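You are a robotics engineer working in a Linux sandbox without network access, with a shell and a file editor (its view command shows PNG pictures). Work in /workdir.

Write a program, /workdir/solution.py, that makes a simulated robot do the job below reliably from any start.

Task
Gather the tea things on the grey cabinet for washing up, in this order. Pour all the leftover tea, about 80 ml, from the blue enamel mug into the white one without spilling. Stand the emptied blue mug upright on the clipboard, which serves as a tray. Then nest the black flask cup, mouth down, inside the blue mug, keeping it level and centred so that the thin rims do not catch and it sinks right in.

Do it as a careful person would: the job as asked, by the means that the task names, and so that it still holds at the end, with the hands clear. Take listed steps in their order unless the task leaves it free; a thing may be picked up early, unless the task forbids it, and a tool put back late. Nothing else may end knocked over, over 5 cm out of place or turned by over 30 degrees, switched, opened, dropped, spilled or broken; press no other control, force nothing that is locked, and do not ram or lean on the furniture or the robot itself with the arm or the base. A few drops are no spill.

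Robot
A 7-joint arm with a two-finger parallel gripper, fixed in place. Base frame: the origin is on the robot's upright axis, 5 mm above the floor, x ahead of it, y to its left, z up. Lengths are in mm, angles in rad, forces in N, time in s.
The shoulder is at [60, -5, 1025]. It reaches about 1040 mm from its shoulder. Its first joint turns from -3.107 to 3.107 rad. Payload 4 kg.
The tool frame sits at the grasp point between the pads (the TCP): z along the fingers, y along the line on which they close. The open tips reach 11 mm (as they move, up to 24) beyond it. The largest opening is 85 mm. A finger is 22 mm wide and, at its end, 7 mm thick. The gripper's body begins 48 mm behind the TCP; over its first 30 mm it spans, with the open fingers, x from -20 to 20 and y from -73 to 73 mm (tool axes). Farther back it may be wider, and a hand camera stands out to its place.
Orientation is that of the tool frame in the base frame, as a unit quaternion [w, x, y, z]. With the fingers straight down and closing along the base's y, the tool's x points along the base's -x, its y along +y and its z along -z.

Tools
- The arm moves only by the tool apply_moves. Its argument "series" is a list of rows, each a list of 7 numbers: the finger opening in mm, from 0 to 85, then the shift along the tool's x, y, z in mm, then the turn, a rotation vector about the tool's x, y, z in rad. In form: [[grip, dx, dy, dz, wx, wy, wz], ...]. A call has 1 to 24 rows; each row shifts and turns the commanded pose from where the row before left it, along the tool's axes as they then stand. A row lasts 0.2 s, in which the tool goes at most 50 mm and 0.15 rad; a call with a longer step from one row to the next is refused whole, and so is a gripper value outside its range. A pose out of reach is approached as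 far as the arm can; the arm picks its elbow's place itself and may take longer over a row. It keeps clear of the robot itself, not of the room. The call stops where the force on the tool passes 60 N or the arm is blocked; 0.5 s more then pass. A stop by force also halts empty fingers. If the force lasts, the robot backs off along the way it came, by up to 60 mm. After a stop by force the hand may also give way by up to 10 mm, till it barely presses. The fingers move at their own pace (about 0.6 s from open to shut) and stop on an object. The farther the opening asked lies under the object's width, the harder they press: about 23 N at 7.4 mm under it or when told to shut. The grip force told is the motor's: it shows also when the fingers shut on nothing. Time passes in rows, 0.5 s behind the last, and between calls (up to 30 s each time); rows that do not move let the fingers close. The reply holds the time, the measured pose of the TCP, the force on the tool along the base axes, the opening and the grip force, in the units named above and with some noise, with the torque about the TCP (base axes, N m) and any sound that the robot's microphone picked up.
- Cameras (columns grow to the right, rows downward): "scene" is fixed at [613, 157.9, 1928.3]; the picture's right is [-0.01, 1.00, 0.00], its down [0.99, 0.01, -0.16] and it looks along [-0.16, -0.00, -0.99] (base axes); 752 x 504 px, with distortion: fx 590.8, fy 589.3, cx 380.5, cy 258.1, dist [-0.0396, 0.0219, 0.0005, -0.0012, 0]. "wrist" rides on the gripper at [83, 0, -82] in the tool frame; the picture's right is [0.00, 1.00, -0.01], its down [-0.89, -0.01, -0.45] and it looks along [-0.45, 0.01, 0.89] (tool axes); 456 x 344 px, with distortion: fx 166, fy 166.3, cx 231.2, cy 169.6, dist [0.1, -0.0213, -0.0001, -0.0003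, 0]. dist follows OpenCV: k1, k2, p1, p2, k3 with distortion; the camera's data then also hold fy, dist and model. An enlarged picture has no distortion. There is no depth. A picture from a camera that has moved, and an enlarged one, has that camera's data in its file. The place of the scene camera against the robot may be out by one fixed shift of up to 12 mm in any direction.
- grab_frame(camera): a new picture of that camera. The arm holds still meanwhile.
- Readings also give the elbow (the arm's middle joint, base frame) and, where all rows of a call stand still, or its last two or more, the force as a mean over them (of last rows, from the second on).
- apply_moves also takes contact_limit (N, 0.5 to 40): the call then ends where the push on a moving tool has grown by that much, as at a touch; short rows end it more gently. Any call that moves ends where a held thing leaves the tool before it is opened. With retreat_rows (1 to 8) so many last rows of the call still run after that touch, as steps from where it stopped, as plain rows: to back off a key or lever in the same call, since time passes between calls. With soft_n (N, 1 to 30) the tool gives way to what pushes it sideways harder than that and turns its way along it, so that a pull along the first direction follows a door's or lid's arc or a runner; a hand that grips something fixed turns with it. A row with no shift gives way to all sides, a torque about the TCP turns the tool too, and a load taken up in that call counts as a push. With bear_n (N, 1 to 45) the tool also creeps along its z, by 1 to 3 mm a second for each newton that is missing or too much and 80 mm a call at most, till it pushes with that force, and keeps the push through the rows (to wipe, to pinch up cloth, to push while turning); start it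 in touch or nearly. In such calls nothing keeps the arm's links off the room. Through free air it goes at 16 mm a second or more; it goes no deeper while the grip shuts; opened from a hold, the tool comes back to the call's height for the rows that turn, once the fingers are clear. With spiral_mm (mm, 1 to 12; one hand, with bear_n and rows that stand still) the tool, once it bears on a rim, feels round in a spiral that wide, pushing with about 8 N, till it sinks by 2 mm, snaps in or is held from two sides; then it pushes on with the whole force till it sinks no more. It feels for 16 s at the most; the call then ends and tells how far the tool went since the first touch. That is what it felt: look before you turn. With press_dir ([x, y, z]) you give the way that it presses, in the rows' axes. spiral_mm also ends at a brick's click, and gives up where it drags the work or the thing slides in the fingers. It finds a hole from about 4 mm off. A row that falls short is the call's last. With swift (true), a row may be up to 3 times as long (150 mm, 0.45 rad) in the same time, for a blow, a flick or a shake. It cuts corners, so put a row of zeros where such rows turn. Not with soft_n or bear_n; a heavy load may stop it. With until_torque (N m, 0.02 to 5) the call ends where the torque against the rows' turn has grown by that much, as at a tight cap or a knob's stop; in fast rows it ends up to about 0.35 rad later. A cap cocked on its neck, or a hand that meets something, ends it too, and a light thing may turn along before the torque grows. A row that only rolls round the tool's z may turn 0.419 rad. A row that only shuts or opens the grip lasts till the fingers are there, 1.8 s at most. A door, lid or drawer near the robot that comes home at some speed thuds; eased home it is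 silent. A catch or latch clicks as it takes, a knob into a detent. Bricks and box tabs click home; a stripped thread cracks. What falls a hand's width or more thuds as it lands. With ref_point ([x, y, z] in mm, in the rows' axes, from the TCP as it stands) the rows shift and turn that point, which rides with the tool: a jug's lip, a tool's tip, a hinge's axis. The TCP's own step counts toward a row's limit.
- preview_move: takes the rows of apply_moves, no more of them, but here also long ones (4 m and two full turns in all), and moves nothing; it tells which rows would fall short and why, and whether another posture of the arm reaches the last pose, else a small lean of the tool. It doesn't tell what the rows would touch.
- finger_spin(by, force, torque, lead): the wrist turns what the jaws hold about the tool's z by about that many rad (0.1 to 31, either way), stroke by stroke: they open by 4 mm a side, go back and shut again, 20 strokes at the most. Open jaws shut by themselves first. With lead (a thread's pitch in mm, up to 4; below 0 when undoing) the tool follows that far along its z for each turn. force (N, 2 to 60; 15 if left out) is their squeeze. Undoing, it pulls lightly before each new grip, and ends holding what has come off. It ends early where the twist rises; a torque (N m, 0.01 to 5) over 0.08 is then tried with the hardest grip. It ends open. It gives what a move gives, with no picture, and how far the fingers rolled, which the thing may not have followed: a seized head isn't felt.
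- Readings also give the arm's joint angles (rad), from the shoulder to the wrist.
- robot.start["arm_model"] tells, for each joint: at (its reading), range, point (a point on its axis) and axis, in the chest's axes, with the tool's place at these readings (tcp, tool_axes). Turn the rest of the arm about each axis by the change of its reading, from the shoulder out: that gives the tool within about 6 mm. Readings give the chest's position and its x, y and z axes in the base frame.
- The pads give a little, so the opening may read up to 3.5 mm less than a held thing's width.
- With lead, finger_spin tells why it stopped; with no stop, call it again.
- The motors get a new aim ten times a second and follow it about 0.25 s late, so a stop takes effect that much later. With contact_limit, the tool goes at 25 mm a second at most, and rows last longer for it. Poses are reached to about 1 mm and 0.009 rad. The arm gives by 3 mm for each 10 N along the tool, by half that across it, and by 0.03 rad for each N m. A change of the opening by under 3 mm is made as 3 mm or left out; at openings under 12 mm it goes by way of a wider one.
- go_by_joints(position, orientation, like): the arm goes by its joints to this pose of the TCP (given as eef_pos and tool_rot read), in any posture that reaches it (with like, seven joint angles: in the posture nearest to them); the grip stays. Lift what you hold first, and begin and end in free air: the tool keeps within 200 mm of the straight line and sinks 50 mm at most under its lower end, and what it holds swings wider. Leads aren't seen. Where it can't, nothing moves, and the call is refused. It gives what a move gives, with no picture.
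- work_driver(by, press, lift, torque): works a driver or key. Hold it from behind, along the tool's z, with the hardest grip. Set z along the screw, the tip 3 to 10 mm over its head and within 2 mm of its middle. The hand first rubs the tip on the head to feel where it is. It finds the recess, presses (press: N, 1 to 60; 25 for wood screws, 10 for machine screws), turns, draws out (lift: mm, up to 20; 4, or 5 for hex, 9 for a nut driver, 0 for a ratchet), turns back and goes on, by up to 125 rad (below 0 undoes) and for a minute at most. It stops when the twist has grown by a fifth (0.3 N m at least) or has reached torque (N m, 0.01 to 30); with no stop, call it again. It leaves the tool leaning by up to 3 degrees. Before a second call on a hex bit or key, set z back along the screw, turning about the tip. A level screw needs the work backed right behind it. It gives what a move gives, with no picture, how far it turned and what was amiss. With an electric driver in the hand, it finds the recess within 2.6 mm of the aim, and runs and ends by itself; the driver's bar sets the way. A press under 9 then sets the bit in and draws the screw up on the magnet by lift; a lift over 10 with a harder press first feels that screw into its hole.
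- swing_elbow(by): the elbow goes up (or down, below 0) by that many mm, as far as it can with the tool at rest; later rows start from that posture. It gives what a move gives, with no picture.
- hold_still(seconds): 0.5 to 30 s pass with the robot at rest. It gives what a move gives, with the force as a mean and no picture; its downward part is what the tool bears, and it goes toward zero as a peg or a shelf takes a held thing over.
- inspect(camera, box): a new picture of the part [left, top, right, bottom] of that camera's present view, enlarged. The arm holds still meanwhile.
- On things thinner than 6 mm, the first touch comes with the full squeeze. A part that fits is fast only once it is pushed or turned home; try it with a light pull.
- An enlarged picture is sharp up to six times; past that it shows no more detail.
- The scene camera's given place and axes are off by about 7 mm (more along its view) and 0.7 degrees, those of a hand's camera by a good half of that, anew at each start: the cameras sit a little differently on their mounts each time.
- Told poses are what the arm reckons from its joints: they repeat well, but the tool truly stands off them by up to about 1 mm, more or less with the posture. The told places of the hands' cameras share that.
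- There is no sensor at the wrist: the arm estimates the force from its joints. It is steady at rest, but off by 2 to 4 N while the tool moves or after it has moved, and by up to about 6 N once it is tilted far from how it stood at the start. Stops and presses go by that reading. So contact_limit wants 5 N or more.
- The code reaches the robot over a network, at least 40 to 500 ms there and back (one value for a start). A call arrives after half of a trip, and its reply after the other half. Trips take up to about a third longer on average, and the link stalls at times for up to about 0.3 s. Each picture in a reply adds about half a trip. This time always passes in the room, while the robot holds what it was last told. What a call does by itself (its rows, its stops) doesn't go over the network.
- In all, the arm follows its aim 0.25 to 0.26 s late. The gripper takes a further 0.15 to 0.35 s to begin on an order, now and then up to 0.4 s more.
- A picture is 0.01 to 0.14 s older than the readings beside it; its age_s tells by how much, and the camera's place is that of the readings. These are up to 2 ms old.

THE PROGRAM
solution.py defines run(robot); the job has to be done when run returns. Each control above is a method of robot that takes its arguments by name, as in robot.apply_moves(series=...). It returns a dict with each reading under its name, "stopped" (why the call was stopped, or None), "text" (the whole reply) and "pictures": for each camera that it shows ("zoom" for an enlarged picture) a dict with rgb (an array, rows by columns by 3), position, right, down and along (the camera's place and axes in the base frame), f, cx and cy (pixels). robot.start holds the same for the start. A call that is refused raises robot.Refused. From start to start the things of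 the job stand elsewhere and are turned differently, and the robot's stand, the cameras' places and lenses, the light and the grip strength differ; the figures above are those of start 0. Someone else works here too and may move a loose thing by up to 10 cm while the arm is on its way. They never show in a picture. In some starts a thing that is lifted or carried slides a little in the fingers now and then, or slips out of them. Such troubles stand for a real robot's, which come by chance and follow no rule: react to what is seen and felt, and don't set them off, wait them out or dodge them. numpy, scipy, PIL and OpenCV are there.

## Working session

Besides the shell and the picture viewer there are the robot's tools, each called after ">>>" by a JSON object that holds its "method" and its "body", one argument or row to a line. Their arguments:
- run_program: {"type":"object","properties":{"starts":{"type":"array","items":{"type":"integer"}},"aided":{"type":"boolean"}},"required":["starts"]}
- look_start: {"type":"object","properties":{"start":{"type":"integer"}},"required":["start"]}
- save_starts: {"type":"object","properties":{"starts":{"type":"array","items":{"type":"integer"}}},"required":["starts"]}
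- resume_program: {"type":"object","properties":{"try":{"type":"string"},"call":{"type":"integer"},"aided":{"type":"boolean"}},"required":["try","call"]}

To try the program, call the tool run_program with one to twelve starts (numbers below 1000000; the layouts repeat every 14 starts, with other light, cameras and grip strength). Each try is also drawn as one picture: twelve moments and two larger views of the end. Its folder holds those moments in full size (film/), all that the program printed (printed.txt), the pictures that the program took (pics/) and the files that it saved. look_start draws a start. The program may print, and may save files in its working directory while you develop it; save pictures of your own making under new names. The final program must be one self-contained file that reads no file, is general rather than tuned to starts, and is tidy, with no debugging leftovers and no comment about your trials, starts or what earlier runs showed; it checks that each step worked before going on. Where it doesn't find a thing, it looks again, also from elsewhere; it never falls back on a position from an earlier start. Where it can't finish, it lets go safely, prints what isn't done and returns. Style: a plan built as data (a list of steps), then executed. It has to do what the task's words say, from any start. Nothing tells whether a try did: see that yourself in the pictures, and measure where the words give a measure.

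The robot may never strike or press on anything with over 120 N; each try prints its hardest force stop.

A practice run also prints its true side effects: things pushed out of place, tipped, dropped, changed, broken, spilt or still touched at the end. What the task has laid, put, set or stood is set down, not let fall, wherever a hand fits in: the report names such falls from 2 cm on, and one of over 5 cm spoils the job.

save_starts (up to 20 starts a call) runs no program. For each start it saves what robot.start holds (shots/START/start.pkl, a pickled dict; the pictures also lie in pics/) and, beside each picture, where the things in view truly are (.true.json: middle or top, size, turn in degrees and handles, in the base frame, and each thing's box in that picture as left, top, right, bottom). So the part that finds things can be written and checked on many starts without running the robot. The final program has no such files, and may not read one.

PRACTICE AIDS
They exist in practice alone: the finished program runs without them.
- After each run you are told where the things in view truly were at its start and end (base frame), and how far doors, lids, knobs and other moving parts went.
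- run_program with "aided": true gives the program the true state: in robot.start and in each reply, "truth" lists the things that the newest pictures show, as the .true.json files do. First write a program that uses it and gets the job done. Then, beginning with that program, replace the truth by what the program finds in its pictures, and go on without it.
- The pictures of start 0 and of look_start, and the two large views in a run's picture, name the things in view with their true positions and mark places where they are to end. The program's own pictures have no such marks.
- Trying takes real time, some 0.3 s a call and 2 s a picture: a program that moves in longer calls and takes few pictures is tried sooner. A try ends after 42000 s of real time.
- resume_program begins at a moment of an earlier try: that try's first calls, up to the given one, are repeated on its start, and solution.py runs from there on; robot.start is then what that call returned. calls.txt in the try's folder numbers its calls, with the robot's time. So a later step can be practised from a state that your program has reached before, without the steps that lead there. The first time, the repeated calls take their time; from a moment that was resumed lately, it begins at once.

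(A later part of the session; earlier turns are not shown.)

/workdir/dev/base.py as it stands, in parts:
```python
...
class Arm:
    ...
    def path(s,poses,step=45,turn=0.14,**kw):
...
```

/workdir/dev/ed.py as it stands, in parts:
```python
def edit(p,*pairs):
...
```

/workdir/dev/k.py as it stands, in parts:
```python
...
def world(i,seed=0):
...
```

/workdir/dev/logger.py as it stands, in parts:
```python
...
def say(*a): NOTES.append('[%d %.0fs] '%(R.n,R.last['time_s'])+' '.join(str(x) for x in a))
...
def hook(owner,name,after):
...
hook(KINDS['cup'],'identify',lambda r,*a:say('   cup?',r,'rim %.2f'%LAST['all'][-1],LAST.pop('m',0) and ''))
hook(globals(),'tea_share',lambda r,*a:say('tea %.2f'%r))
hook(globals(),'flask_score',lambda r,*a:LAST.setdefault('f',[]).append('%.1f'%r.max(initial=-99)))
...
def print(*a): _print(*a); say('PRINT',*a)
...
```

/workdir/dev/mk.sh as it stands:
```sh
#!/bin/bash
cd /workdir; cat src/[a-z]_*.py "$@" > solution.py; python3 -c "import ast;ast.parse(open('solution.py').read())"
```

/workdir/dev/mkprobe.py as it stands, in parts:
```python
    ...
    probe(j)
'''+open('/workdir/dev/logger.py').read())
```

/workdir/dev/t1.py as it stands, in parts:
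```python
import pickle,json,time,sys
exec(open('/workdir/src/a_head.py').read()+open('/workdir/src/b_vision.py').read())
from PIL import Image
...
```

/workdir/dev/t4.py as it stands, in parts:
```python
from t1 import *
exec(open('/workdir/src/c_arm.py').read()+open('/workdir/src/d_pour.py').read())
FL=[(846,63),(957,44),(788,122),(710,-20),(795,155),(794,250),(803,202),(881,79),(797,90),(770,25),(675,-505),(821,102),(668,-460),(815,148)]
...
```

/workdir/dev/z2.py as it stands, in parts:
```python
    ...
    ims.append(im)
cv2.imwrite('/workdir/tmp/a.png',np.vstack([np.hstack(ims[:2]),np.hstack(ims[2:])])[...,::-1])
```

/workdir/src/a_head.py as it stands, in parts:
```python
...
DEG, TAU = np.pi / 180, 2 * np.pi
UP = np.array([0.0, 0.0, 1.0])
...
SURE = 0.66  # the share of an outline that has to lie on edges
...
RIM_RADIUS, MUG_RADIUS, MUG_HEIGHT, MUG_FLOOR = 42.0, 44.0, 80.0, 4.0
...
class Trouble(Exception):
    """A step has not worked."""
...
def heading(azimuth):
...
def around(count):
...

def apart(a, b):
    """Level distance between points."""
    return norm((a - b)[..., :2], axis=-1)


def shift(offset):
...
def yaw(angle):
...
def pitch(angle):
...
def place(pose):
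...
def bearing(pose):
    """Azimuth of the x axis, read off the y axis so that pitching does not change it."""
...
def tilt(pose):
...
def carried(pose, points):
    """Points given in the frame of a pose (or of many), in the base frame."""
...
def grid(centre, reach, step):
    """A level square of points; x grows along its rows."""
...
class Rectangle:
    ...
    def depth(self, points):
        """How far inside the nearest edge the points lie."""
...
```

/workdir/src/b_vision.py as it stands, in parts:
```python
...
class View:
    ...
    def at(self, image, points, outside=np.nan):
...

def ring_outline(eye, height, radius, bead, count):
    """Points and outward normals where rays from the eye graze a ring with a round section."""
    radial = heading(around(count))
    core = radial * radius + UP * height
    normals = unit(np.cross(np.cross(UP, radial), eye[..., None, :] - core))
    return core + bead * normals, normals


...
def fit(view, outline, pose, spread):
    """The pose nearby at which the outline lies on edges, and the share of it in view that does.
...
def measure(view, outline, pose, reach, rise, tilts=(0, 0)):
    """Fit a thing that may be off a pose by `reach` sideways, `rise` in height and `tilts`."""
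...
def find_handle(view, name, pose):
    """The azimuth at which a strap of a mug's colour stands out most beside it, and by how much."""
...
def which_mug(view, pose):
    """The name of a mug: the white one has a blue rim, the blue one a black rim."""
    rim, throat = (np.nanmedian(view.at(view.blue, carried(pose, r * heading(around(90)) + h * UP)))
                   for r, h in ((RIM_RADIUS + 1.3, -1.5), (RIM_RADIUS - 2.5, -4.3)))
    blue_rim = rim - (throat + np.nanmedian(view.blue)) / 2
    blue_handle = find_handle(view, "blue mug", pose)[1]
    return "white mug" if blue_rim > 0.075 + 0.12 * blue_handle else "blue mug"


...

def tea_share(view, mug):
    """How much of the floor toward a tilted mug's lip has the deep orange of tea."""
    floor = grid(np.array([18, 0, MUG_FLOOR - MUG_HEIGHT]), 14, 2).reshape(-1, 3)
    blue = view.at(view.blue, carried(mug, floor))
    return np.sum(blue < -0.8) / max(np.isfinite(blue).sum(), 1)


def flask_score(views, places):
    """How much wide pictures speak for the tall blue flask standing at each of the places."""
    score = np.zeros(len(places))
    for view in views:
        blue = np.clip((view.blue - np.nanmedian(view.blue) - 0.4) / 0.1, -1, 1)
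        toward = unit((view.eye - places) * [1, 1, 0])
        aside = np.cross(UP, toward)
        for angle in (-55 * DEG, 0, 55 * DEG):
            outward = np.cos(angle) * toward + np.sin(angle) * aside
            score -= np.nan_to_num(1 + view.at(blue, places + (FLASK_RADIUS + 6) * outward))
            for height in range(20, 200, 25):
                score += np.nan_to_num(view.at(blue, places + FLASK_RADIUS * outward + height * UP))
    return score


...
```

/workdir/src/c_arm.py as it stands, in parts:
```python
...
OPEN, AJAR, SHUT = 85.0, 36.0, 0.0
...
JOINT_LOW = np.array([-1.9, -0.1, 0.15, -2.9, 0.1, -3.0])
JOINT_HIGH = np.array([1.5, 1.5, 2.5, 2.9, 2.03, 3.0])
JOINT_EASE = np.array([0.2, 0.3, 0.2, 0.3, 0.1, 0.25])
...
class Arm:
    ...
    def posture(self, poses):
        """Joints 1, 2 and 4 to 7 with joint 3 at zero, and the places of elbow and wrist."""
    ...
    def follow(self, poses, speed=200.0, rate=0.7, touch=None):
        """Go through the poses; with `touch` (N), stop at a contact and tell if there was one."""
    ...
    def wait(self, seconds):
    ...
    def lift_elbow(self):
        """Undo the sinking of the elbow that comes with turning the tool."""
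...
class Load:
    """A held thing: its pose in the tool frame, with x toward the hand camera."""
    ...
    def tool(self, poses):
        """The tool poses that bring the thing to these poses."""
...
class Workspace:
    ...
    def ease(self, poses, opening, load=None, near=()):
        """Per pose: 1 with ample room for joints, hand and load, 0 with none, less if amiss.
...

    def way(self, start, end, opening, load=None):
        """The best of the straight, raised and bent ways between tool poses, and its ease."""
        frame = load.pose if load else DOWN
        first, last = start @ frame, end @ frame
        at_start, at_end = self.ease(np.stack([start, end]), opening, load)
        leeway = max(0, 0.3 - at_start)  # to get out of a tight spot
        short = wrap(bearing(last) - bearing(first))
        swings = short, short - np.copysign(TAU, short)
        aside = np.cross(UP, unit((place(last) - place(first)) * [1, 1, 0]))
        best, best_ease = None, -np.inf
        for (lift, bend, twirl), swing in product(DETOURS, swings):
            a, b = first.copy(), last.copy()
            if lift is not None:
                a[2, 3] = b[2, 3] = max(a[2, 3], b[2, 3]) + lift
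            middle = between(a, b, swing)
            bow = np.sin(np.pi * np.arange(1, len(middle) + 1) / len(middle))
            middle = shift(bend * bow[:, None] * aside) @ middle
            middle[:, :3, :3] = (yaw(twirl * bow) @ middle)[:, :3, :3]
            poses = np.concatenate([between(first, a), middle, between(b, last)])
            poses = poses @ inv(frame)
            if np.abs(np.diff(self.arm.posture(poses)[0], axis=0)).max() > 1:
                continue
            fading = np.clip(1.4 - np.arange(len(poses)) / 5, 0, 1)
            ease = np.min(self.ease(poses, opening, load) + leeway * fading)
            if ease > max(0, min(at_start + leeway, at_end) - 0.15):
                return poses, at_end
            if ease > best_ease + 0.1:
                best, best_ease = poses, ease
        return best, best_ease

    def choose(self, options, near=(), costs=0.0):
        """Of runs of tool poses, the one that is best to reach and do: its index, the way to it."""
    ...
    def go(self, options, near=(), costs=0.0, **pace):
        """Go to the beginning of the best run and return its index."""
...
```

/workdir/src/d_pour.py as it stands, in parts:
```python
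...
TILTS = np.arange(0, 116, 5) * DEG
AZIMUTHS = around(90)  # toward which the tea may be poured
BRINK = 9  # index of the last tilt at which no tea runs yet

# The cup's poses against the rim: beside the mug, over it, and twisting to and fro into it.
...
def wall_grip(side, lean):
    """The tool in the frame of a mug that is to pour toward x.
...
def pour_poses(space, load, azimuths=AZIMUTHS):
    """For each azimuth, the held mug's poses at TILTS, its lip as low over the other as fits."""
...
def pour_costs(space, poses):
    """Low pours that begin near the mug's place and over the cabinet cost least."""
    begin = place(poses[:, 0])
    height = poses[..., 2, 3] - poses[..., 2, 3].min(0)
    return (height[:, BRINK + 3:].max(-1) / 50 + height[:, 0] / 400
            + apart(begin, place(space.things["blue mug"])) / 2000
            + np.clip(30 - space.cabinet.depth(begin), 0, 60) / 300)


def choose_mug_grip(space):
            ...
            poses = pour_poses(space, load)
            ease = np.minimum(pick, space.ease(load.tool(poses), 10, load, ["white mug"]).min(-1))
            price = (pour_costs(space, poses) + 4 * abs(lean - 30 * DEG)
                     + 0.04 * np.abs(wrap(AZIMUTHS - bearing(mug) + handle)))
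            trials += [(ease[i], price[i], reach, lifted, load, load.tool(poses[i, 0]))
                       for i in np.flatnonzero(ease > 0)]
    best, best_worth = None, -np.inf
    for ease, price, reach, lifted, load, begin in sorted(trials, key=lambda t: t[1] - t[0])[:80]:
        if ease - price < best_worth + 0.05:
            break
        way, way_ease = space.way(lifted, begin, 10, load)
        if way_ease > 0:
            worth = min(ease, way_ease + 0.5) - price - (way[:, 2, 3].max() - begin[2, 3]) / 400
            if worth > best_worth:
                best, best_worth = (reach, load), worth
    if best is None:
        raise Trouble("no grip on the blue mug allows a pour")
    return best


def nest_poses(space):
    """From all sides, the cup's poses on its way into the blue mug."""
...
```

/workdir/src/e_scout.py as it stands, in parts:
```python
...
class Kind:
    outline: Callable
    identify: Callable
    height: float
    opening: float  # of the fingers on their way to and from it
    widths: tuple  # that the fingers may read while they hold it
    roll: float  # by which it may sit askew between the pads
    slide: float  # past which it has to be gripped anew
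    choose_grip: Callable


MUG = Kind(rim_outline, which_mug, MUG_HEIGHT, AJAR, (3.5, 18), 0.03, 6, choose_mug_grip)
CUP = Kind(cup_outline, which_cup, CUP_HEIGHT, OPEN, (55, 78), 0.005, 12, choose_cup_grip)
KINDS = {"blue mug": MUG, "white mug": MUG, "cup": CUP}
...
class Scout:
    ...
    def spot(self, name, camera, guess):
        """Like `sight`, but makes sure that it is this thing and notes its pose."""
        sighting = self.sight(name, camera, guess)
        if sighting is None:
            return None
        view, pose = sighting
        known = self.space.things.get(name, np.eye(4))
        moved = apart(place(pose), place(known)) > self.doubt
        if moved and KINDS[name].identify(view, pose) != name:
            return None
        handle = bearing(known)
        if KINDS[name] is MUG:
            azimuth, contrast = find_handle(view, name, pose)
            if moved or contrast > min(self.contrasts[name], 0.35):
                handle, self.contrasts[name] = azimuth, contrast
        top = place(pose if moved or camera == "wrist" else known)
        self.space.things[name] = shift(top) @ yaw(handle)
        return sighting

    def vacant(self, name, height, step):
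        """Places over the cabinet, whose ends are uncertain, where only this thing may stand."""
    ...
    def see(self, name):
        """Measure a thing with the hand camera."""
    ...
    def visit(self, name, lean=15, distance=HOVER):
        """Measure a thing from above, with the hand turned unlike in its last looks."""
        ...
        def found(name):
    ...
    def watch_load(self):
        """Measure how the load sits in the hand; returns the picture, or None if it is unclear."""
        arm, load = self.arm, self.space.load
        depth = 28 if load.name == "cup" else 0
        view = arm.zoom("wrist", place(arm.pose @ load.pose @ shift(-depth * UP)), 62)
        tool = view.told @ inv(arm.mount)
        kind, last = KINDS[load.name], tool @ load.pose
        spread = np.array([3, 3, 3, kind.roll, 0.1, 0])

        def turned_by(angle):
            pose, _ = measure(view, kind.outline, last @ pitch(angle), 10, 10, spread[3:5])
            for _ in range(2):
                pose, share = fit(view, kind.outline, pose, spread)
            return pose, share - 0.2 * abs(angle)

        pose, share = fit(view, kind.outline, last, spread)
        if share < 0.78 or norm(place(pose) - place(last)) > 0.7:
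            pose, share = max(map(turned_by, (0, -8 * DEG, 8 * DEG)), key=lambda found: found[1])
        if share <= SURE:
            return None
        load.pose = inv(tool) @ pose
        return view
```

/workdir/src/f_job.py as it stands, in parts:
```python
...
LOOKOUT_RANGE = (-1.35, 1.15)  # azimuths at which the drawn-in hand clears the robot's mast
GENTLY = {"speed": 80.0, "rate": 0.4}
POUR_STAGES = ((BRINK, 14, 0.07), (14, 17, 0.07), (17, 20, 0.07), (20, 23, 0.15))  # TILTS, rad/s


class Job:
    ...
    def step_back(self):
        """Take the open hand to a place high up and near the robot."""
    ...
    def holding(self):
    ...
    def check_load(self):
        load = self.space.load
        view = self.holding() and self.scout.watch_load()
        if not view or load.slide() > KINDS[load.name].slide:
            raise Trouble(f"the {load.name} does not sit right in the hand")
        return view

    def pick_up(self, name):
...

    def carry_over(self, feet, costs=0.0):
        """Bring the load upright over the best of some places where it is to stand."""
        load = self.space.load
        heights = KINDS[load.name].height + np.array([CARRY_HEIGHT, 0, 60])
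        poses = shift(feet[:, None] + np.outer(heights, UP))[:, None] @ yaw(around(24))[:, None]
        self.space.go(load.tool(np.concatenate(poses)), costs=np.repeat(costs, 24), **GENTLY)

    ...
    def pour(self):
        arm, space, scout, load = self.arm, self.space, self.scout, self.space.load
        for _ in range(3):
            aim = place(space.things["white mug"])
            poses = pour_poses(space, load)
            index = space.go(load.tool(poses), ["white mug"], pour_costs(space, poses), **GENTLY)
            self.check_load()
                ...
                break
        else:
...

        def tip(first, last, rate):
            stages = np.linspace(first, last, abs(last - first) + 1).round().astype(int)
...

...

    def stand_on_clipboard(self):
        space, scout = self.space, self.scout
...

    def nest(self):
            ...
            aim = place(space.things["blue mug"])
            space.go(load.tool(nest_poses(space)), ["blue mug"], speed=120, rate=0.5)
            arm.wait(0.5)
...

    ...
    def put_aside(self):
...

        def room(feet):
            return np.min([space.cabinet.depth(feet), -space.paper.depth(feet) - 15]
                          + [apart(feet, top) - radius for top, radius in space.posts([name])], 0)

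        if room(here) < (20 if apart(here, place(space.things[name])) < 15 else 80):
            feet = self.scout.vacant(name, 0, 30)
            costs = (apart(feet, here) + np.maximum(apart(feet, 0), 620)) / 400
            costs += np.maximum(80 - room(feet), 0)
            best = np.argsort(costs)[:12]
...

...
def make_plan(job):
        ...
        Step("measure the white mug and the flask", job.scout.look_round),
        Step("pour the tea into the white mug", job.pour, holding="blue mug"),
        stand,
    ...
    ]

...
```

```bash
cd /workdir && cat dev/ed.py && cp -r src tmp/src_020 && python3 - <<'EOF'
import sys; sys.path.insert(0,'dev')
from ed import edit
edit('src/b_vision.py',(('def tea_share','def flask_score'),'''def holds_tea(view, mug):
    """Whether the floor of an upright mug, as far as it shows, is browner than its white throat."""
    eye = carried(inv(mug), view.eye[None])
    floor = grid((MUG_FLOOR + 8 - MUG_HEIGHT) * UP, RIM_RADIUS, 2).reshape(-1, 3)
    mouth = floor + (eye - floor) * floor[:, 2:] / (floor - eye)[:, 2:]
    floor = floor[np.maximum(apart(floor, 0), apart(mouth, 0)) < RIM_RADIUS - 4]
    red = view.tone[..., 0] - view.tone[..., 1]
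    floor, throat = (view.at(red, carried(mug, points)) for points in (floor, THROAT))
    return np.sum(floor > np.nanmedian(throat) + 0.15) > 0.2 * np.isfinite(floor).sum()


'''),
(('    rim, throat = (np.nanmedian','    blue_rim ='),'''    rim, throat = (np.nanmedian(view.at(view.blue, carried(pose, ring))) for ring in (RIM, THROAT))
'''))
edit('src/a_head.py',('''def apart(a, b):''','''def apart(a, b):'''))
edit('src/b_vision.py',('''def ring_outline(eye''','''RIM = (RIM_RADIUS + 1.3) * heading(around(90)) - 1.5 * UP  # the dark bead round a mug's mouth
THROAT = (RIM_RADIUS - 2.5) * heading(around(90)) - 4.3 * UP  # the white enamel just inside it


def ring_outline(eye'''))
edit('src/e_scout.py',
('''    height: float
    opening''','''    height: float
    radius: float  # at which the pads bear on its outside
    opening'''),
('MUG_HEIGHT, AJAR,','MUG_HEIGHT, 41.2, AJAR,'),('CUP_HEIGHT, OPEN,','CUP_HEIGHT, 36.5, OPEN,'),
(('        handle = bearing(known)\n','        return sighting\n\n    def vacant'),'''        if moved or camera == "wrist":
            handle = bearing(known)
            if KINDS[name] is MUG:
                azimuth, contrast = find_handle(view, name, pose)
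                if moved or contrast > min(self.contrasts[name], 0.35):
                    handle, self.contrasts[name] = azimuth, contrast
            self.space.things[name] = shift(place(pose)) @ yaw(handle)
'''),
(('        spread = np.array([3, 3, 3, kind.roll','        if share <= SURE'),'''        spread = np.array([3, 0.5, 3, kind.roll, 0.1, 0])

        def play(pose):
            y = place(inv(pose) @ tool)[1]
            return y - np.sign(y) * (kind.radius - arm.width / 2)

        def between_pads(pose):
            pose, share = fit(view, kind.outline, pose @ shift([0, play(pose), 0]), spread)
            return pose, share - 0.02 * play(pose) ** 2

        def turned_by(angle):
            pose, _ = measure(view, kind.outline, last @ pitch(angle), 10, 10, spread[3:5])
            pose, share = between_pads(between_pads(pose)[0])
            return pose, share - 0.2 * abs(angle)

        pose, share = between_pads(last)
        if share < 0.78 or norm(place(pose) - place(last)) > 0.7:
            fits = [between_pads(pose), *map(turned_by, (0, -8 * DEG, 8 * DEG))]
            pose, share = max(fits, key=lambda found: found[1])
'''))
edit('src/c_arm.py',
('''    def way(self, start''','''    def overhang(self, poses, load):
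        """0 to 1: how much nearer to or past the cabinet's edge a load gets than at either end."""
        depths = self.cabinet.depth(place(poses @ load.pose))
        return np.clip((min(depths[0], depths[-1], 45) - 10 - depths.min()) / 40, 0, 1)

    def way(self, start'''),
('''            if ease > max(0, min(at_start + leeway, at_end) - 0.15):
''','''            if load and ease > 0:
                ease *= 1 - 0.9 * self.overhang(poses, load)
            if ease > max(0, 0.85 * min(at_start + leeway, at_end)):
'''))
edit('src/d_pour.py',
('''            + np.clip(30 - space.cabinet.depth(begin), 0, 60) / 300)''','''            + np.clip(35 - space.cabinet.depth(begin), 0, 50) / 100)'''),
('''            worth = min(ease, way_ease + 0.5) - price - (way[:, 2, 3].max() - begin[2, 3]) / 400
''','''            risk = space.overhang(way, load) + np.ptp(way[:, 2, 3]) / 400 + len(way) / 200
            worth = min(ease, way_ease + 0.5) - price - risk
'''),
('''BRINK = 9  # index of the last tilt at which no tea runs yet
''',''),('height[:, BRINK + 3:]','height[:, TILTS > 1]'),
('if ease - price < best_worth + 0.05:','if ease - price < best_worth + 0.1:'))
edit('src/f_job.py',
('''POUR_STAGES = ((BRINK, 14, 0.07), (14, 17, 0.07), (17, 20, 0.07), (20, 23, 0.15))  # TILTS, rad/s
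''','''BRINK = 45  # degrees of tilt at which no tea runs yet
'''),
('''GENTLY = {"speed": 80.0, "rate": 0.4}
''',''),
('''    def carry_over(self''','''    def carry(self, runs, near=(), costs=0.0):
        """Bring the load to the beginning of the best run of its poses, minding the grip."""
        arm, space = self.arm, self.space
        index, poses = space.choose(space.load.tool(runs), near, costs)
        for leg in np.array_split(poses, len(poses) // 8 + 1):
            width = arm.width
            arm.follow(leg, speed=80, rate=0.4)
            if abs(arm.width - width) > 0.8:
                self.check_load()
        arm.lift_elbow()
        return index

    def carry_over(self'''),
('''        load = self.space.load
        heights = KINDS[load.name]''','''        heights = KINDS[self.space.load.name]'''),
('self.space.go(load.tool(np.concatenate(poses)), costs=np.repeat(costs, 24), **GENTLY)','self.carry(np.concatenate(poses), costs=np.repeat(costs, 24))'),
('space.go(load.tool(poses), ["white mug"], pour_costs(space, poses), **GENTLY)','self.carry(poses, ["white mug"], pour_costs(space, poses))'),
('space.go(load.tool(nest_poses(space)), ["blue mug"], speed=120, rate=0.5)','self.carry(nest_poses(space), ["blue mug"])'),
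(('        def tip(first','    def stand_on_clipboard'),'''        def tip(degrees, rate):
            first, last = (np.abs(TILTS - angle).argmin()
                           for angle in (tilt(arm.pose @ load.pose), degrees * DEG))
            stages = np.linspace(first, last, abs(last - first) + 1).round().astype(int)
            arm.follow(load.tool(pour_poses(space, load, AZIMUTHS[[index]])[0, stages]), 60, rate)

        try:
            tip(BRINK, 0.25)
            self.check_load()
            if apart(place(scout.see("white mug")[1]), aim) > 8:
                raise Trouble("the white mug has been moved")
            for degrees in (70, 85, 100):
                tip(degrees, 0.07)
                scout.watch_load()
            tip(115, 0.15)
            arm.wait(3)
        finally:
            arm.wait(0.5)
            if self.holding():
                tip(0, 0.4)
        if not self.poured():
            raise Trouble("the tea is not all in the white mug")

    def poured(self):
        """Whether the white mug holds tea and the blue one none."""
        scout, load = self.scout, self.space.load
        white = scout.see("white mug") if load else scout.visit("white mug")
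        blue = (self.check_load(), self.arm.pose @ load.pose) if load else scout.visit("blue mug")
        return holds_tea(*white) and not holds_tea(*blue)

'''),
('''            return np.min([space.cabinet.depth(feet), -space.paper.depth(feet) - 15]''','''            return np.min([space.cabinet.depth(feet), np.abs(space.paper.depth(feet)) - 15]'''),
('''< 15 else 80):''','''< 15 else 55):'''),
('''            costs += np.maximum(80 - room(feet), 0)''','''            costs += np.maximum(80 - room(feet), 0) + 9 * (space.paper.depth(feet) > 0)'''),
('job.pour, holding="blue mug"),','job.pour, holding="blue mug", done=job.poured),'))
s=open('dev/logger.py').read().replace("hook(globals(),'tea_share',lambda r,*a:say('tea %.2f'%r))","hook(globals(),'holds_tea',lambda r,*a:say('tea',r))")
open('dev/logger.py','w').write(s)
EOF
cat dev/k.py; awk 'length>100' src/*.py
```

```text
def edit(p,*pairs):
    p='/workdir/'+p; s=open(p).read()
    for a,b in pairs:
        if isinstance(a,tuple):
            i=s.index(a[0]); j=s.index(a[1],i) if a[1] else len(s); s=s[:i]+b+s[j:]
        else:
            assert a in s,a
            s=s.replace(a,b)
    open(p,'w').write(s)
"""Kinematic stand-in: the real Job with ideal moves and true places."""
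exec(open('w.py').read())
FL=[(846,63),(946,46),(780,121),(710,-20),(785,156),(789,253),(803,202),(881,79),(797,90),(770,25),(675,-505),(821,102),(668,-460),(815,148)]
CAB=[(550,232,49),(620,195,44),(538,210,47),(510,222,45),(555,270,47),(527,320,51),(550,254,49),(572,191,47),(580,214,48),(557,265,50),(523,-203,6),(515,195,42),(514,-188,5),(557,303,52)]
def ax(t):
    p=np.array(t['centre'])-(14.5*heading(t['yaw']*DEG) if t['name']=='enamel mug' else 0); p[2]=t['foot_top_z'][1]; return shift(p)@yaw(t['yaw']*DEG)
def world(i,seed=0):
    j=Job(Fake(pickle.load(open(f'/workdir/shots/{i}/start.pkl','rb')))); sp,arm,sc=j.space,j.arm,j.scout
    T=json.load(open(glob.glob(f'/workdir/shots/{i}/pics/*scene.true.json')[0]))['things']
    M=[t for t in T if t['name']=='enamel mug']; g=lambda n:[t for t in T if t['name']==n][0]
    sp.top=M[0]['foot_top_z'][0]; rng=j.rng=np.random.default_rng(seed*100+i)
    sp.things={'blue mug':ax(M[0]),'white mug':ax(M[1]),'cup':ax(g('flask cup')),'flask':shift([*(FL[i%14]+rng.normal(0,7,2)*(seed>0)),sp.top+255])}
    c=CAB[i%14]; sp.cabinet=Rectangle(shift([c[0],c[1],sp.top])@yaw(c[2]*DEG),CABINET_SIZE)
    K=g('clipboard'); sp.paper=Rectangle(shift([*K['centre'][:2],sp.top+4.5])@yaw(K['yaw']*DEG),PAPER_SIZE)
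    j.out=[]; j.path=[]
    def setpose(p): arm.pose=p; arm.angles=np.insert(arm.posture(p)[0],2,0)
    def follow(poses,speed=200,rate=.7,touch=None,**k):
        P=np.reshape(poses,(-1,4,4)); j.path.append(P); setpose(P[-1])
        if touch and sp.load and place(arm.pose@sp.load.pose)[2]-KINDS[sp.load.name].height<sp.top+2:
            setpose(shift(UP*(sp.top+3+KINDS[sp.load.name].height-place(arm.pose@sp.load.pose)[2]))@arm.pose); return True
        return False
    def fingers(o): arm.grip=o; arm.squeeze=20*(o==0); arm.width=o or (70 if arm.width>60 else 10)
    arm.follow=follow; arm.fingers=fingers; arm.take_posture=setpose
    arm.wait=arm.lift_elbow=sc.take_stock=sc.find_paper=lambda *a,**k:None
    sc.find=lambda n,*a,**k:(1,sp.things[n]); sc.watch_load=lambda:1
    globals()['tea_share']=lambda *a:0
    ch=sp.choose
    def choose(o,near=(),costs=0.):
        r=ch(o,near,costs); op=arm.width; w=r[1]
        j.out.append('%.1f/%.1f(%d,%d)'%(sp.ease(o[r[0]],op,sp.load,near).min(),sp.ease(w,op,sp.load).min(),len(w),w[:,2,3].max()-max(w[0,2,3],w[-1,2,3]))); return r
    sp.choose=choose
    return j
def move(j,name):
    sp=j.space
    for _ in range(200):
        p=shift(heading(j.rng.uniform(0,7))*j.rng.uniform(50,100))@sp.things[name]; x=place(p)
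        pts=[(x,44)]+([(place(p@shift([59,0,0])),16)] if name!='cup' else [])
        if sp.cabinet.depth(x)>45 and sp.paper.depth(x)<-70 and all(apart(q,t)>r+a+15 for t,r in sp.posts([name]) for q,a in pts): sp.things[name]=p; return
def trial(i,seed=0,mv=None):
    j=world(i,seed); t=time.time(); o=j.out
    try:
        j.step_back()
        if mv: move(j,mv)
        j.scout.visit('white mug',distance=110); o.append('|B'); j.pick_up('blue mug'); o.append('lean%d|P'%round(180-tilt(j.space.load.pose)/DEG)); j.pour(); o.append('|S'); j.stand_on_clipboard()
        o.append('|C'); j.pick_up('cup'); o.append('lean%d|N'%round(180-tilt(j.space.load.pose)/DEG)); j.nested=lambda:1; j.nest(); j.scout.visit("blue mug", lean=25, distance=90); r='ok'
    except Trouble as e: r='TROUBLE '+str(e)
    print(i,seed,mv or '',r,' '.join(o).replace('1.0/1.0',''),'%.0fs'%(time.time()-t),flush=True); return j
if __name__=='__main__':
    for i in range(14): trial(i+28,int(sys.argv[1]),*sys.argv[2:])
```

```bash
cd /workdir && dev/mk.sh dev/logger.py && cd dev && python3 - <<'EOF'
s=open('k.py').read()
s=s.replace("globals()['tea_share']=lambda *a:0","j.poured=lambda:1")
s=s.replace("w[:,2,3].max()-max(w[0,2,3],w[-1,2,3]))); return r","w[:,2,3].max()-max(w[0,2,3],w[-1,2,3]))+('d%d'%sp.cabinet.depth(place(w@sp.load.pose)).min() if sp.load else '')); return r")
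open('k.py','w').write(s)
EOF
cat w.py | head -20; (python3 k.py 0 > /tmp/k0 & python3 k.py 1 > /tmp/k1; wait; cat /tmp/k0 /tmp/k1 | sed 's/ok .*|B/ok |B/')
```

```text
import pickle,json,time,sys,re,glob
exec(''.join(open(f).read() for f in sorted(glob.glob('/workdir/src/[a-z]_*.py'))))
np.set_printoptions(precision=2,suppress=True,linewidth=200)
class Fake:
    def __init__(s,start): s.start=start
def state(run,n):
    L=pickle.load(open(f'/workdir/runs/{run}/log.pkl','rb')); e=L['log'][n-1]
    j=Job(Fake(L['start'])); j.arm.note(e['state']); j.arm.errors.update(e['errors']); sp=j.space
    sp.things=e['things']; sp.top=e['top']; sp.cabinet=Rectangle(*e['cab']); sp.paper=Rectangle(*e['paper']); sp.load=e['load'] and Load(*e['load'])
    j.arm.grip=SHUT if sp.load else OPEN; j.scout.doubt=14.; j.e=e; j.L=L
    return j
28 0  ok |B (17,0) (18,0) lean30|P 0.5/0.5(26,74)d54 |S 1.0/0.7(31,27)d109 (3,0)d155 |C (25,0) (8,0) (8,0) lean0|N 1.0/0.7(23,0)d97 (35,0) 16s
29 0  ok |B (21,0) (63,0) lean30|P 0.2/0.2(10,0)d128 |S 1.0/0.2(26,0)d159 (3,0)d172 |C (24,0) (4,0) (4,0) lean14|N 1.0/0.6(28,0)d86 (6,0) 7s
30 0  ok |B 1.0/0.9(66,0) 0.8/0.8(18,0) lean30|P 0.5/0.8(24,0)d43 |S 1.0/0.8(35,0)d-50 (3,0)d85 |C (25,0) (8,0) (8,0) lean0|N 1.0/0.6(16,0)d148 (32,0) 15s
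31 0  ok |B (21,0) (71,0) lean30|P 0.1/0.9(12,0)d137 |S 1.0/0.9(31,0)d96 (3,0)d142 |C (24,0) (7,0) (7,0) lean0|N 1.0/0.7(33,0)d62 (14,0) 9s
32 0  ok |B (18,0) 1.0/0.9(56,0) lean30|P (19,0)d146 |S (26,0)d103 (3,0)d103 |C (24,0) (9,0) (9,0) lean0|N 1.0/0.7(31,0)d23 0.8/0.8(24,0) 10s
33 0  ok |B (21,0) (70,0) lean30|P (9,0)d117 |S (20,0)d103 (3,0)d103 |C (17,0) (7,0) (7,0) lean14|N 1.0/0.6(22,0)d86 (13,0) 10s
34 0  ok |B (21,0) (40,0) lean30|P (5,0)d141 |S (22,0)d141 (3,0)d176 |C (22,0) (9,0) (9,0) lean0|N 1.0/0.7(29,0)d96 (16,0) 6s
35 0  ok |B (17,0) (72,0) lean30|P (11,0)d91 |S 1.0/0.9(26,0)d119 (3,0)d119 |C (20,0) (9,0) (9,0) lean0|N 1.0/0.7(28,0)d39 (24,0) 8s
36 0  ok |B (17,0) (62,0) lean30|P (29,74)d28 |S (49,71)d28 (3,0)d163 |C (18,0) 0.9/0.9(9,0) 0.9/0.9(9,0) lean0|N 1.0/0.6(14,0)d125 (35,0) 26s
37 0  ok |B (17,0) 1.0/0.9(67,0) lean30|P 0.5/0.5(13,0)d123 |S 1.0/0.5(22,0)d86 (3,0)d136 |C (19,0) (9,0) (9,0) lean0|N 1.0/0.7(28,0)d57 (24,0) 10s
38 0  ok |B (21,0) (24,0) lean30|P (11,0)d204 |S (26,0)d145 (3,0)d145 |C (40,0) (17,0) (17,0) lean8|N 0.9/0.7(33,0)d65 (37,0) 6s
39 0  ok |B (17,0) (71,0) lean30|P 0.5/0.5(11,0)d148 |S 1.0/0.3(27,0)d49 (3,0)d133 |C (20,0) (7,0) (7,0) lean0|N 1.0/0.7(30,0)d54 (16,0) 13s
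40 0  ok |B (21,0) (21,0) lean30|P (10,0)d164 |S (24,0)d160 (3,0)d160 |C (47,0) (5,0) (5,0) lean20|N 1.0/0.7(17,0)d42 (11,0) 9s
41 0  ok |B (17,0) (55,0) lean30|P 1.0/0.7(48,85)d61 |S 1.0/0.7(47,70)d61 (3,0)d145 |C (40,0) (8,0) (8,0) lean0|N 1.0/0.7(21,0)d88 (35,0) 14s
28 1  ok |B (17,0) (18,0) lean30|P 0.5/0.5(26,74)d54 |S 1.0/0.7(31,27)d109 (3,0)d155 |C (25,0) (8,0) (8,0) lean0|N 1.0/0.7(23,0)d97 (35,0) 16s
29 1  ok |B (21,0) (63,0) lean30|P 0.2/0.2(10,0)d128 |S 1.0/0.2(26,0)d159 (3,0)d172 |C (24,0) (4,0) (4,0) lean14|N 1.0/0.6(28,0)d86 (6,0) 7s
30 1  ok |B 1.0/0.9(66,0) 0.8/0.8(18,0) lean30|P 0.5/0.8(24,0)d43 |S 1.0/0.8(35,0)d-50 (3,0)d85 |C (25,0) (8,0) (8,0) lean0|N 1.0/0.6(16,0)d148 (32,0) 15s
31 1  ok |B (21,0) (71,0) lean30|P 0.1/0.7(12,0)d137 |S 1.0/0.7(31,0)d96 (3,0)d142 |C (24,0) (7,0) (7,0) lean0|N 1.0/0.7(33,0)d62 (14,0) 9s
32 1  ok |B (18,0) 1.0/0.9(56,0) lean30|P (19,0)d146 |S (26,0)d103 (3,0)d103 |C (24,0) (9,0) (9,0) lean0|N 1.0/0.7(31,0)d23 0.8/0.8(24,0) 10s
33 1  ok |B (21,0) (70,0) lean30|P (9,0)d117 |S (20,0)d103 (3,0)d103 |C (17,0) (7,0) (7,0) lean14|N 1.0/0.6(22,0)d86 (13,0) 10s
34 1  ok |B (21,0) (40,0) lean30|P (5,0)d141 |S (22,0)d141 (3,0)d176 |C (22,0) (9,0) (9,0) lean0|N 1.0/0.7(29,0)d96 (16,0) 6s
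35 1  ok |B (17,0) (72,0) lean30|P (11,0)d91 |S 1.0/0.9(26,0)d119 (3,0)d119 |C (20,0) (9,0) (9,0) lean0|N 1.0/0.7(28,0)d39 (24,0) 8s
36 1  ok |B (17,0) (62,0) lean30|P (29,74)d28 |S (49,71)d28 (3,0)d163 |C (18,0) 0.9/0.9(9,0) 0.9/0.9(9,0) lean0|N 1.0/0.6(14,0)d125 (35,0) 26s
37 1  ok |B (17,0) 1.0/0.9(67,0) lean30|P 0.5/0.5(13,0)d123 |S 1.0/0.5(22,0)d86 (3,0)d136 |C (19,0) (9,0) (9,0) lean0|N 1.0/0.7(28,0)d57 (24,0) 9s
38 1  ok |B (21,0) (24,0) lean30|P (11,0)d204 |S (26,0)d145 (3,0)d145 |C (40,0) (17,0) (17,0) lean8|N 0.9/0.7(33,0)d65 (37,0) 6s
39 1  ok |B (17,0) (71,0) lean30|P 0.5/0.5(11,0)d148 |S 1.0/0.3(27,0)d49 (3,0)d133 |C (20,0) (7,0) (7,0) lean0|N 1.0/0.7(30,0)d54 (16,0) 13s
40 1  ok |B (21,0) (21,0) lean30|P (10,0)d164 |S (24,0)d160 (3,0)d160 |C (47,0) (5,0) (5,0) lean20|N 1.0/0.7(17,0)d42 (11,0) 8s
41 1  ok |B (17,0) (55,0) lean30|P 1.0/0.7(48,85)d61 |S 1.0/0.7(47,70)d61 (3,0)d145 |C (40,0) (8,0) (8,0) lean0|N 1.0/0.7(21,0)d88 (35,0) 14s
```

```bash
cd /workdir/dev && cat > kd.py <<'EOF'
exec(open('k.py').read().split("if __name__")[0])
ims=[]
for i in map(int,sys.argv[1:]):
    j=world(i+28); sp,arm=j.space,j.arm
    im=np.full((640,640,3),255,np.uint8); c0=place(sp.cabinet.pose)
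    P=lambda p:(int((p[1]-c0[1])*0.7+320),int((p[0]-c0[0])*0.7+330))
    for r,c in ((sp.cabinet,(0,0,0)),(sp.paper,(150,150,150))):
        pts=carried(r.pose,np.array([[sx*r.size[0]/2,sy*r.size[1]/2,0] for sx,sy in((1,1),(1,-1),(-1,-1),(-1,1))]))
        cv2.polylines(im,[np.array([P(p) for p in pts])],True,c,1)
    for n,p in sp.things.items():
        cv2.circle(im,P(place(p)),int(0.7*(44 if 'mug' in n else 38)),(0,120,0),1); cv2.putText(im,n[:5],P(place(p)),0,0.4,(0,0,0))
        if 'mug' in n: cv2.line(im,P(place(p)),P(place(p@shift([74,0,0]))),(0,120,0),2)
    j.step_back(); j.scout.visit('white mug',distance=110); j.pick_up('blue mug'); l=sp.load
    for f,c in ((j.pour,(255,0,0)),(j.stand_on_clipboard,(0,160,255))):
        j.path=[]; f(); W=np.concatenate(j.path)
        for k,t in enumerate(W):
            m=t@l.pose; cv2.circle(im,P(place(m)),2,c,-1); cv2.circle(im,P(arm.posture(t)[2]),1,c,-1)
            if k%6==0 and tilt(m)<.01: cv2.line(im,P(place(m)),P(place(m@yaw(l.handle)@shift([74,0,0]))),c,1)
    cv2.putText(im,f'{i} '+' '.join(j.out[4:]),(5,15),0,0.4,(0,0,0)); ims.append(im)
while len(ims)%3: ims.append(im*0)
cv2.imwrite('/workdir/tmp/a.png',np.vstack([np.hstack(ims[i:i+3]) for i in range(0,len(ims),3)]))
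EOF
python3 kd.py 0 1 2 3 8 13
```

```text
(no output)
```

View /workdir/tmp/a.png

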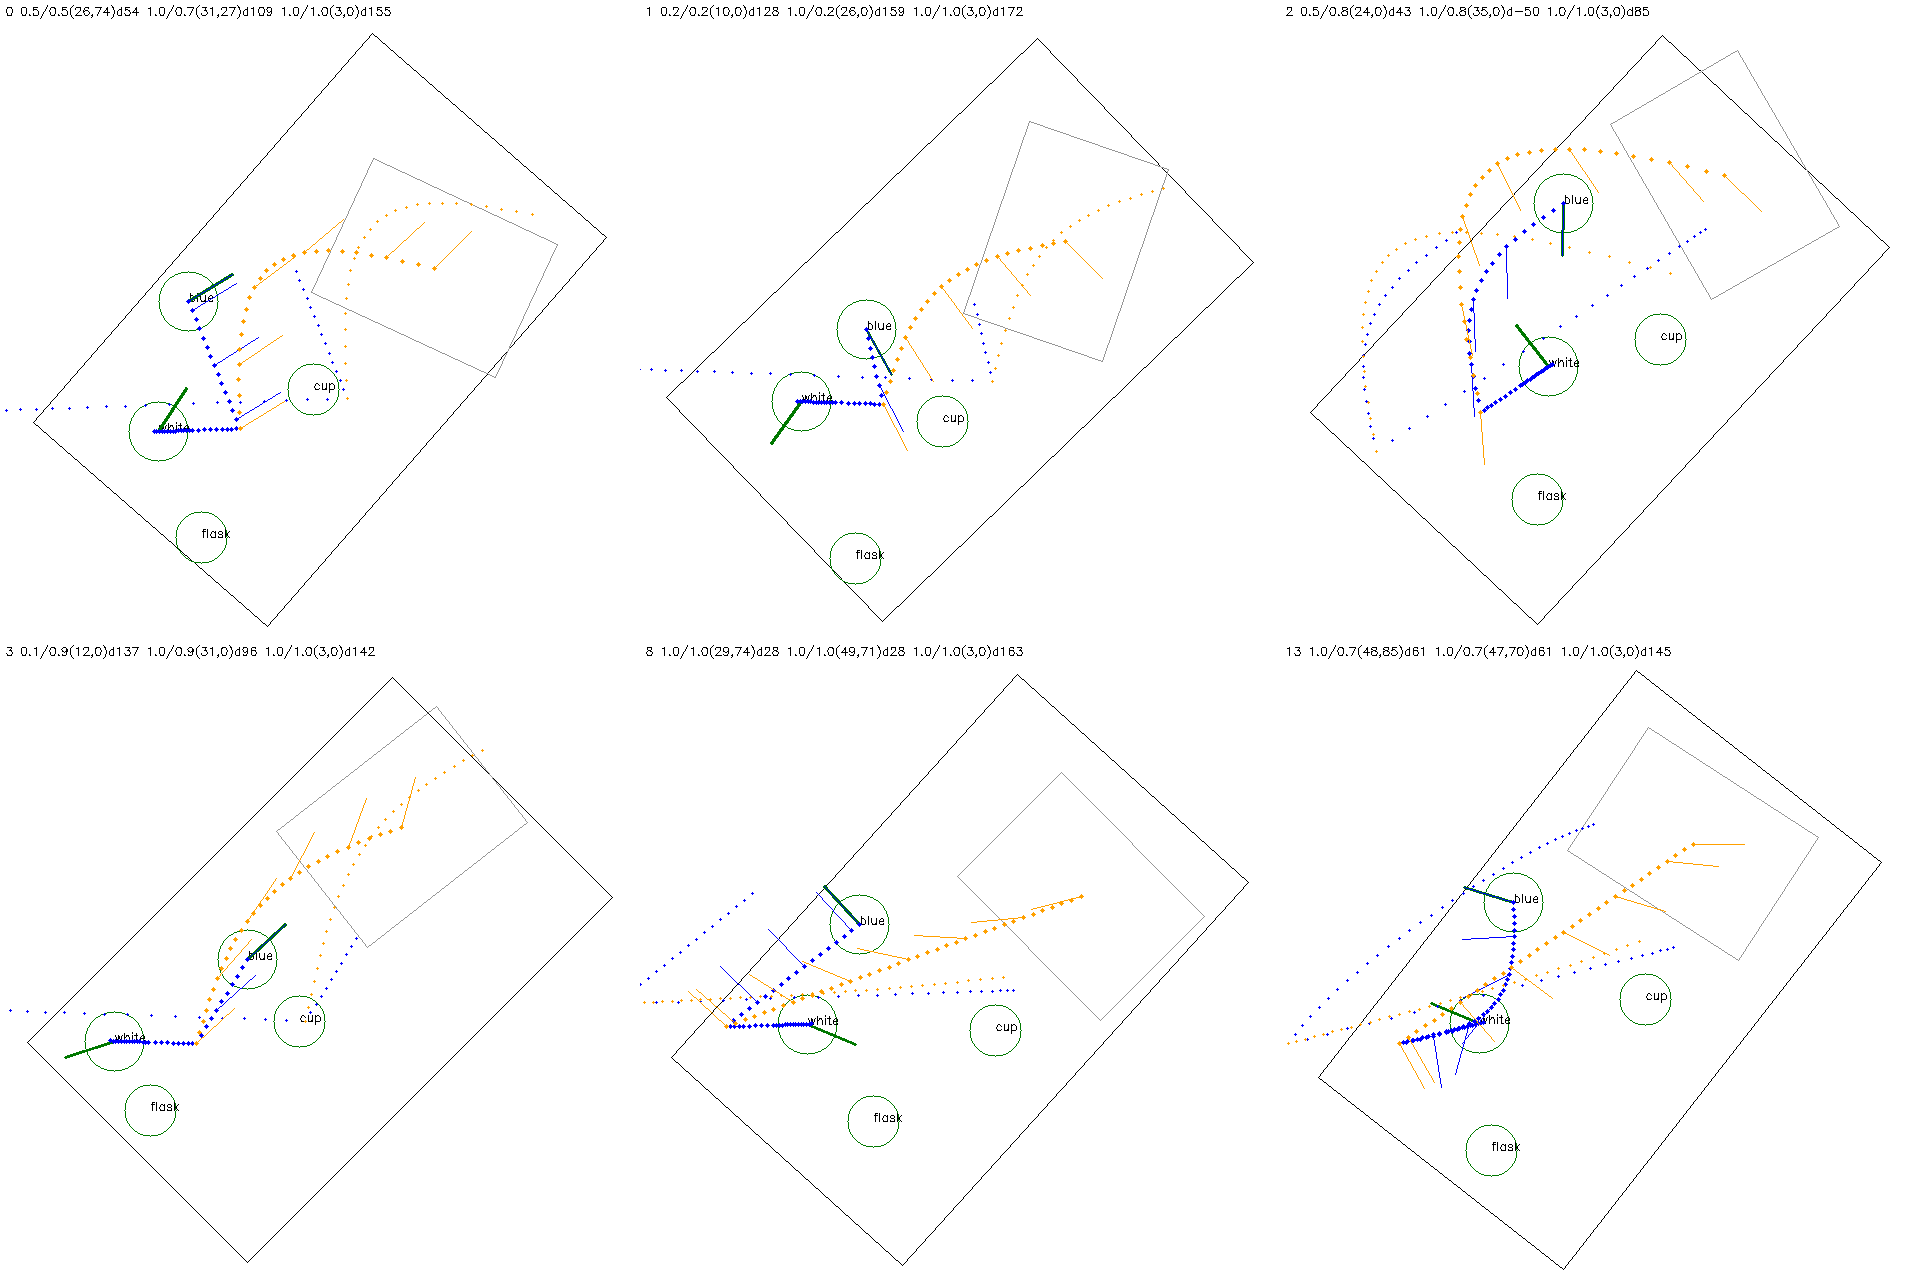

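```bash
cd /workdir/dev && cat > k4.py <<'EOF'
exec(open('k.py').read().split("if __name__")[0])
for i in map(int,sys.argv[1:]):
    j=world(i+28); sp,arm=j.space,j.arm
    if i==int(sys.argv[1]): print(np.array(arm.robot.start['arm_model']['range']).T)
    for side in (-1,1):
        load=Load('blue mug',inv(wall_grip(side,30*DEG)),side*-150*DEG)
        poses=pour_poses(sp,load); T=load.tool(poses); E=sp.ease(T,10,load,['white mug']); A=arm.posture(T)[0]; C=pour_costs(sp,poses)
        J=np.minimum(A-JOINT_LOW,JOINT_HIGH-A)/JOINT_EASE
        o=[]
        for a in range(0,90):
            if E[a].min()>-0.6 and a>45:
                k=E[a].argmin(); q=J[a,k].argmin(); why='q%d=%.2f'%([1,2,4,5,6,7][q],A[a,k,q]) if J[a,k].min()<=E[a,k]+1e-6 else 'gap'
                o.append('%d:%.1f %s@%d c%.2f'%(a*4-360,E[a].min(),why,k*5,C[a]))
        print(i,side,' | '.join(o))
EOF
python3 k4.py 13 8 0 1 3 2 9 11
```

```text
[[-3.05 -2.2  -3.05  0.03 -3.05 -2.04 -3.05]
 [ 3.05  2.2   3.05  2.53  3.05  2.04  3.05]]
13 -1 -92:-0.2 gap@115 c0.09 | -88:-0.2 gap@115 c0.09 | -84:-0.2 gap@115 c0.09 | -80:-0.1 gap@115 c0.08 | -76:-0.0 gap@115 c0.08 | -72:0.1 gap@115 c0.08 | -68:-0.5 q6=2.08@115 c0.07
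13 1 -80:-0.1 q4=0.12@0 c0.08 | -76:0.6 q6=1.97@115 c0.08 | -72:-0.2 q6=2.05@115 c0.08
8 -1 -100:0.1 q6=2.02@0 c0.38 | -96:1.0 gap@0 c0.33 | -92:1.0 gap@0 c0.27 | -88:0.7 q6=1.96@115 c0.25 | -84:-0.0 q6=2.03@115 c0.17
8 1 -88:-0.4 gap@30 c0.25 | -84:-0.4 q6=2.07@115 c0.17
0 -1 -96:1.0 gap@0 c0.11 | -92:1.0 gap@0 c0.10 | -88:0.6 q6=1.97@115 c0.10 | -84:-0.2 q6=2.05@115 c0.09
0 1 
1 -1 -92:0.2 q4=0.19@0 c0.16 | -88:-0.2 q6=2.05@115 c0.14
1 1 
3 -1 -104:-0.4 gap@30 c0.08 | -100:-0.2 gap@35 c0.08 | -96:-0.1 gap@40 c0.07 | -92:0.1 gap@40 c0.07 | -88:-0.4 q6=2.07@115 c0.07
3 1 
2 -1 -96:-0.5 q6=2.08@0 c0.25 | -92:0.3 gap@115 c0.25 | -88:0.4 gap@30 c0.24 | -84:0.5 gap@5 c0.24 | -80:0.4 gap@30 c0.23 | -76:0.5 gap@5 c0.23 | -72:0.5 gap@0 c0.23 | -68:0.1 q6=2.02@115 c0.22 | -64:-0.6 q6=2.09@115 c0.22
2 1 -80:0.4 gap@30 c0.23 | -76:0.5 gap@5 c0.23 | -72:0.4 q6=1.99@115 c0.23 | -68:-0.2 q6=2.05@115 c0.22
9 -1 -92:-0.3 q6=2.06@0 c0.18 | -88:0.5 gap@15 c0.18 | -84:0.5 gap@0 c0.18 | -80:0.5 gap@5 c0.17 | -76:0.5 gap@5 c0.17 | -72:0.2 q6=2.01@115 c0.17 | -68:-0.5 q6=2.08@115 c0.15
9 1 
11 -1 -104:0.2 gap@115 c0.08 | -100:0.1 gap@115 c0.08 | -96:-0.0 gap@115 c0.09 | -92:-0.1 gap@115 c0.11 | -88:-0.2 gap@115 c0.14 | -84:-0.2 gap@115 c0.16 | -80:-0.4 q6=2.07@115 c0.16
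11 1 -88:0.5 gap@10 c0.14 | -84:-0.0 q6=2.03@115 c0.16
```

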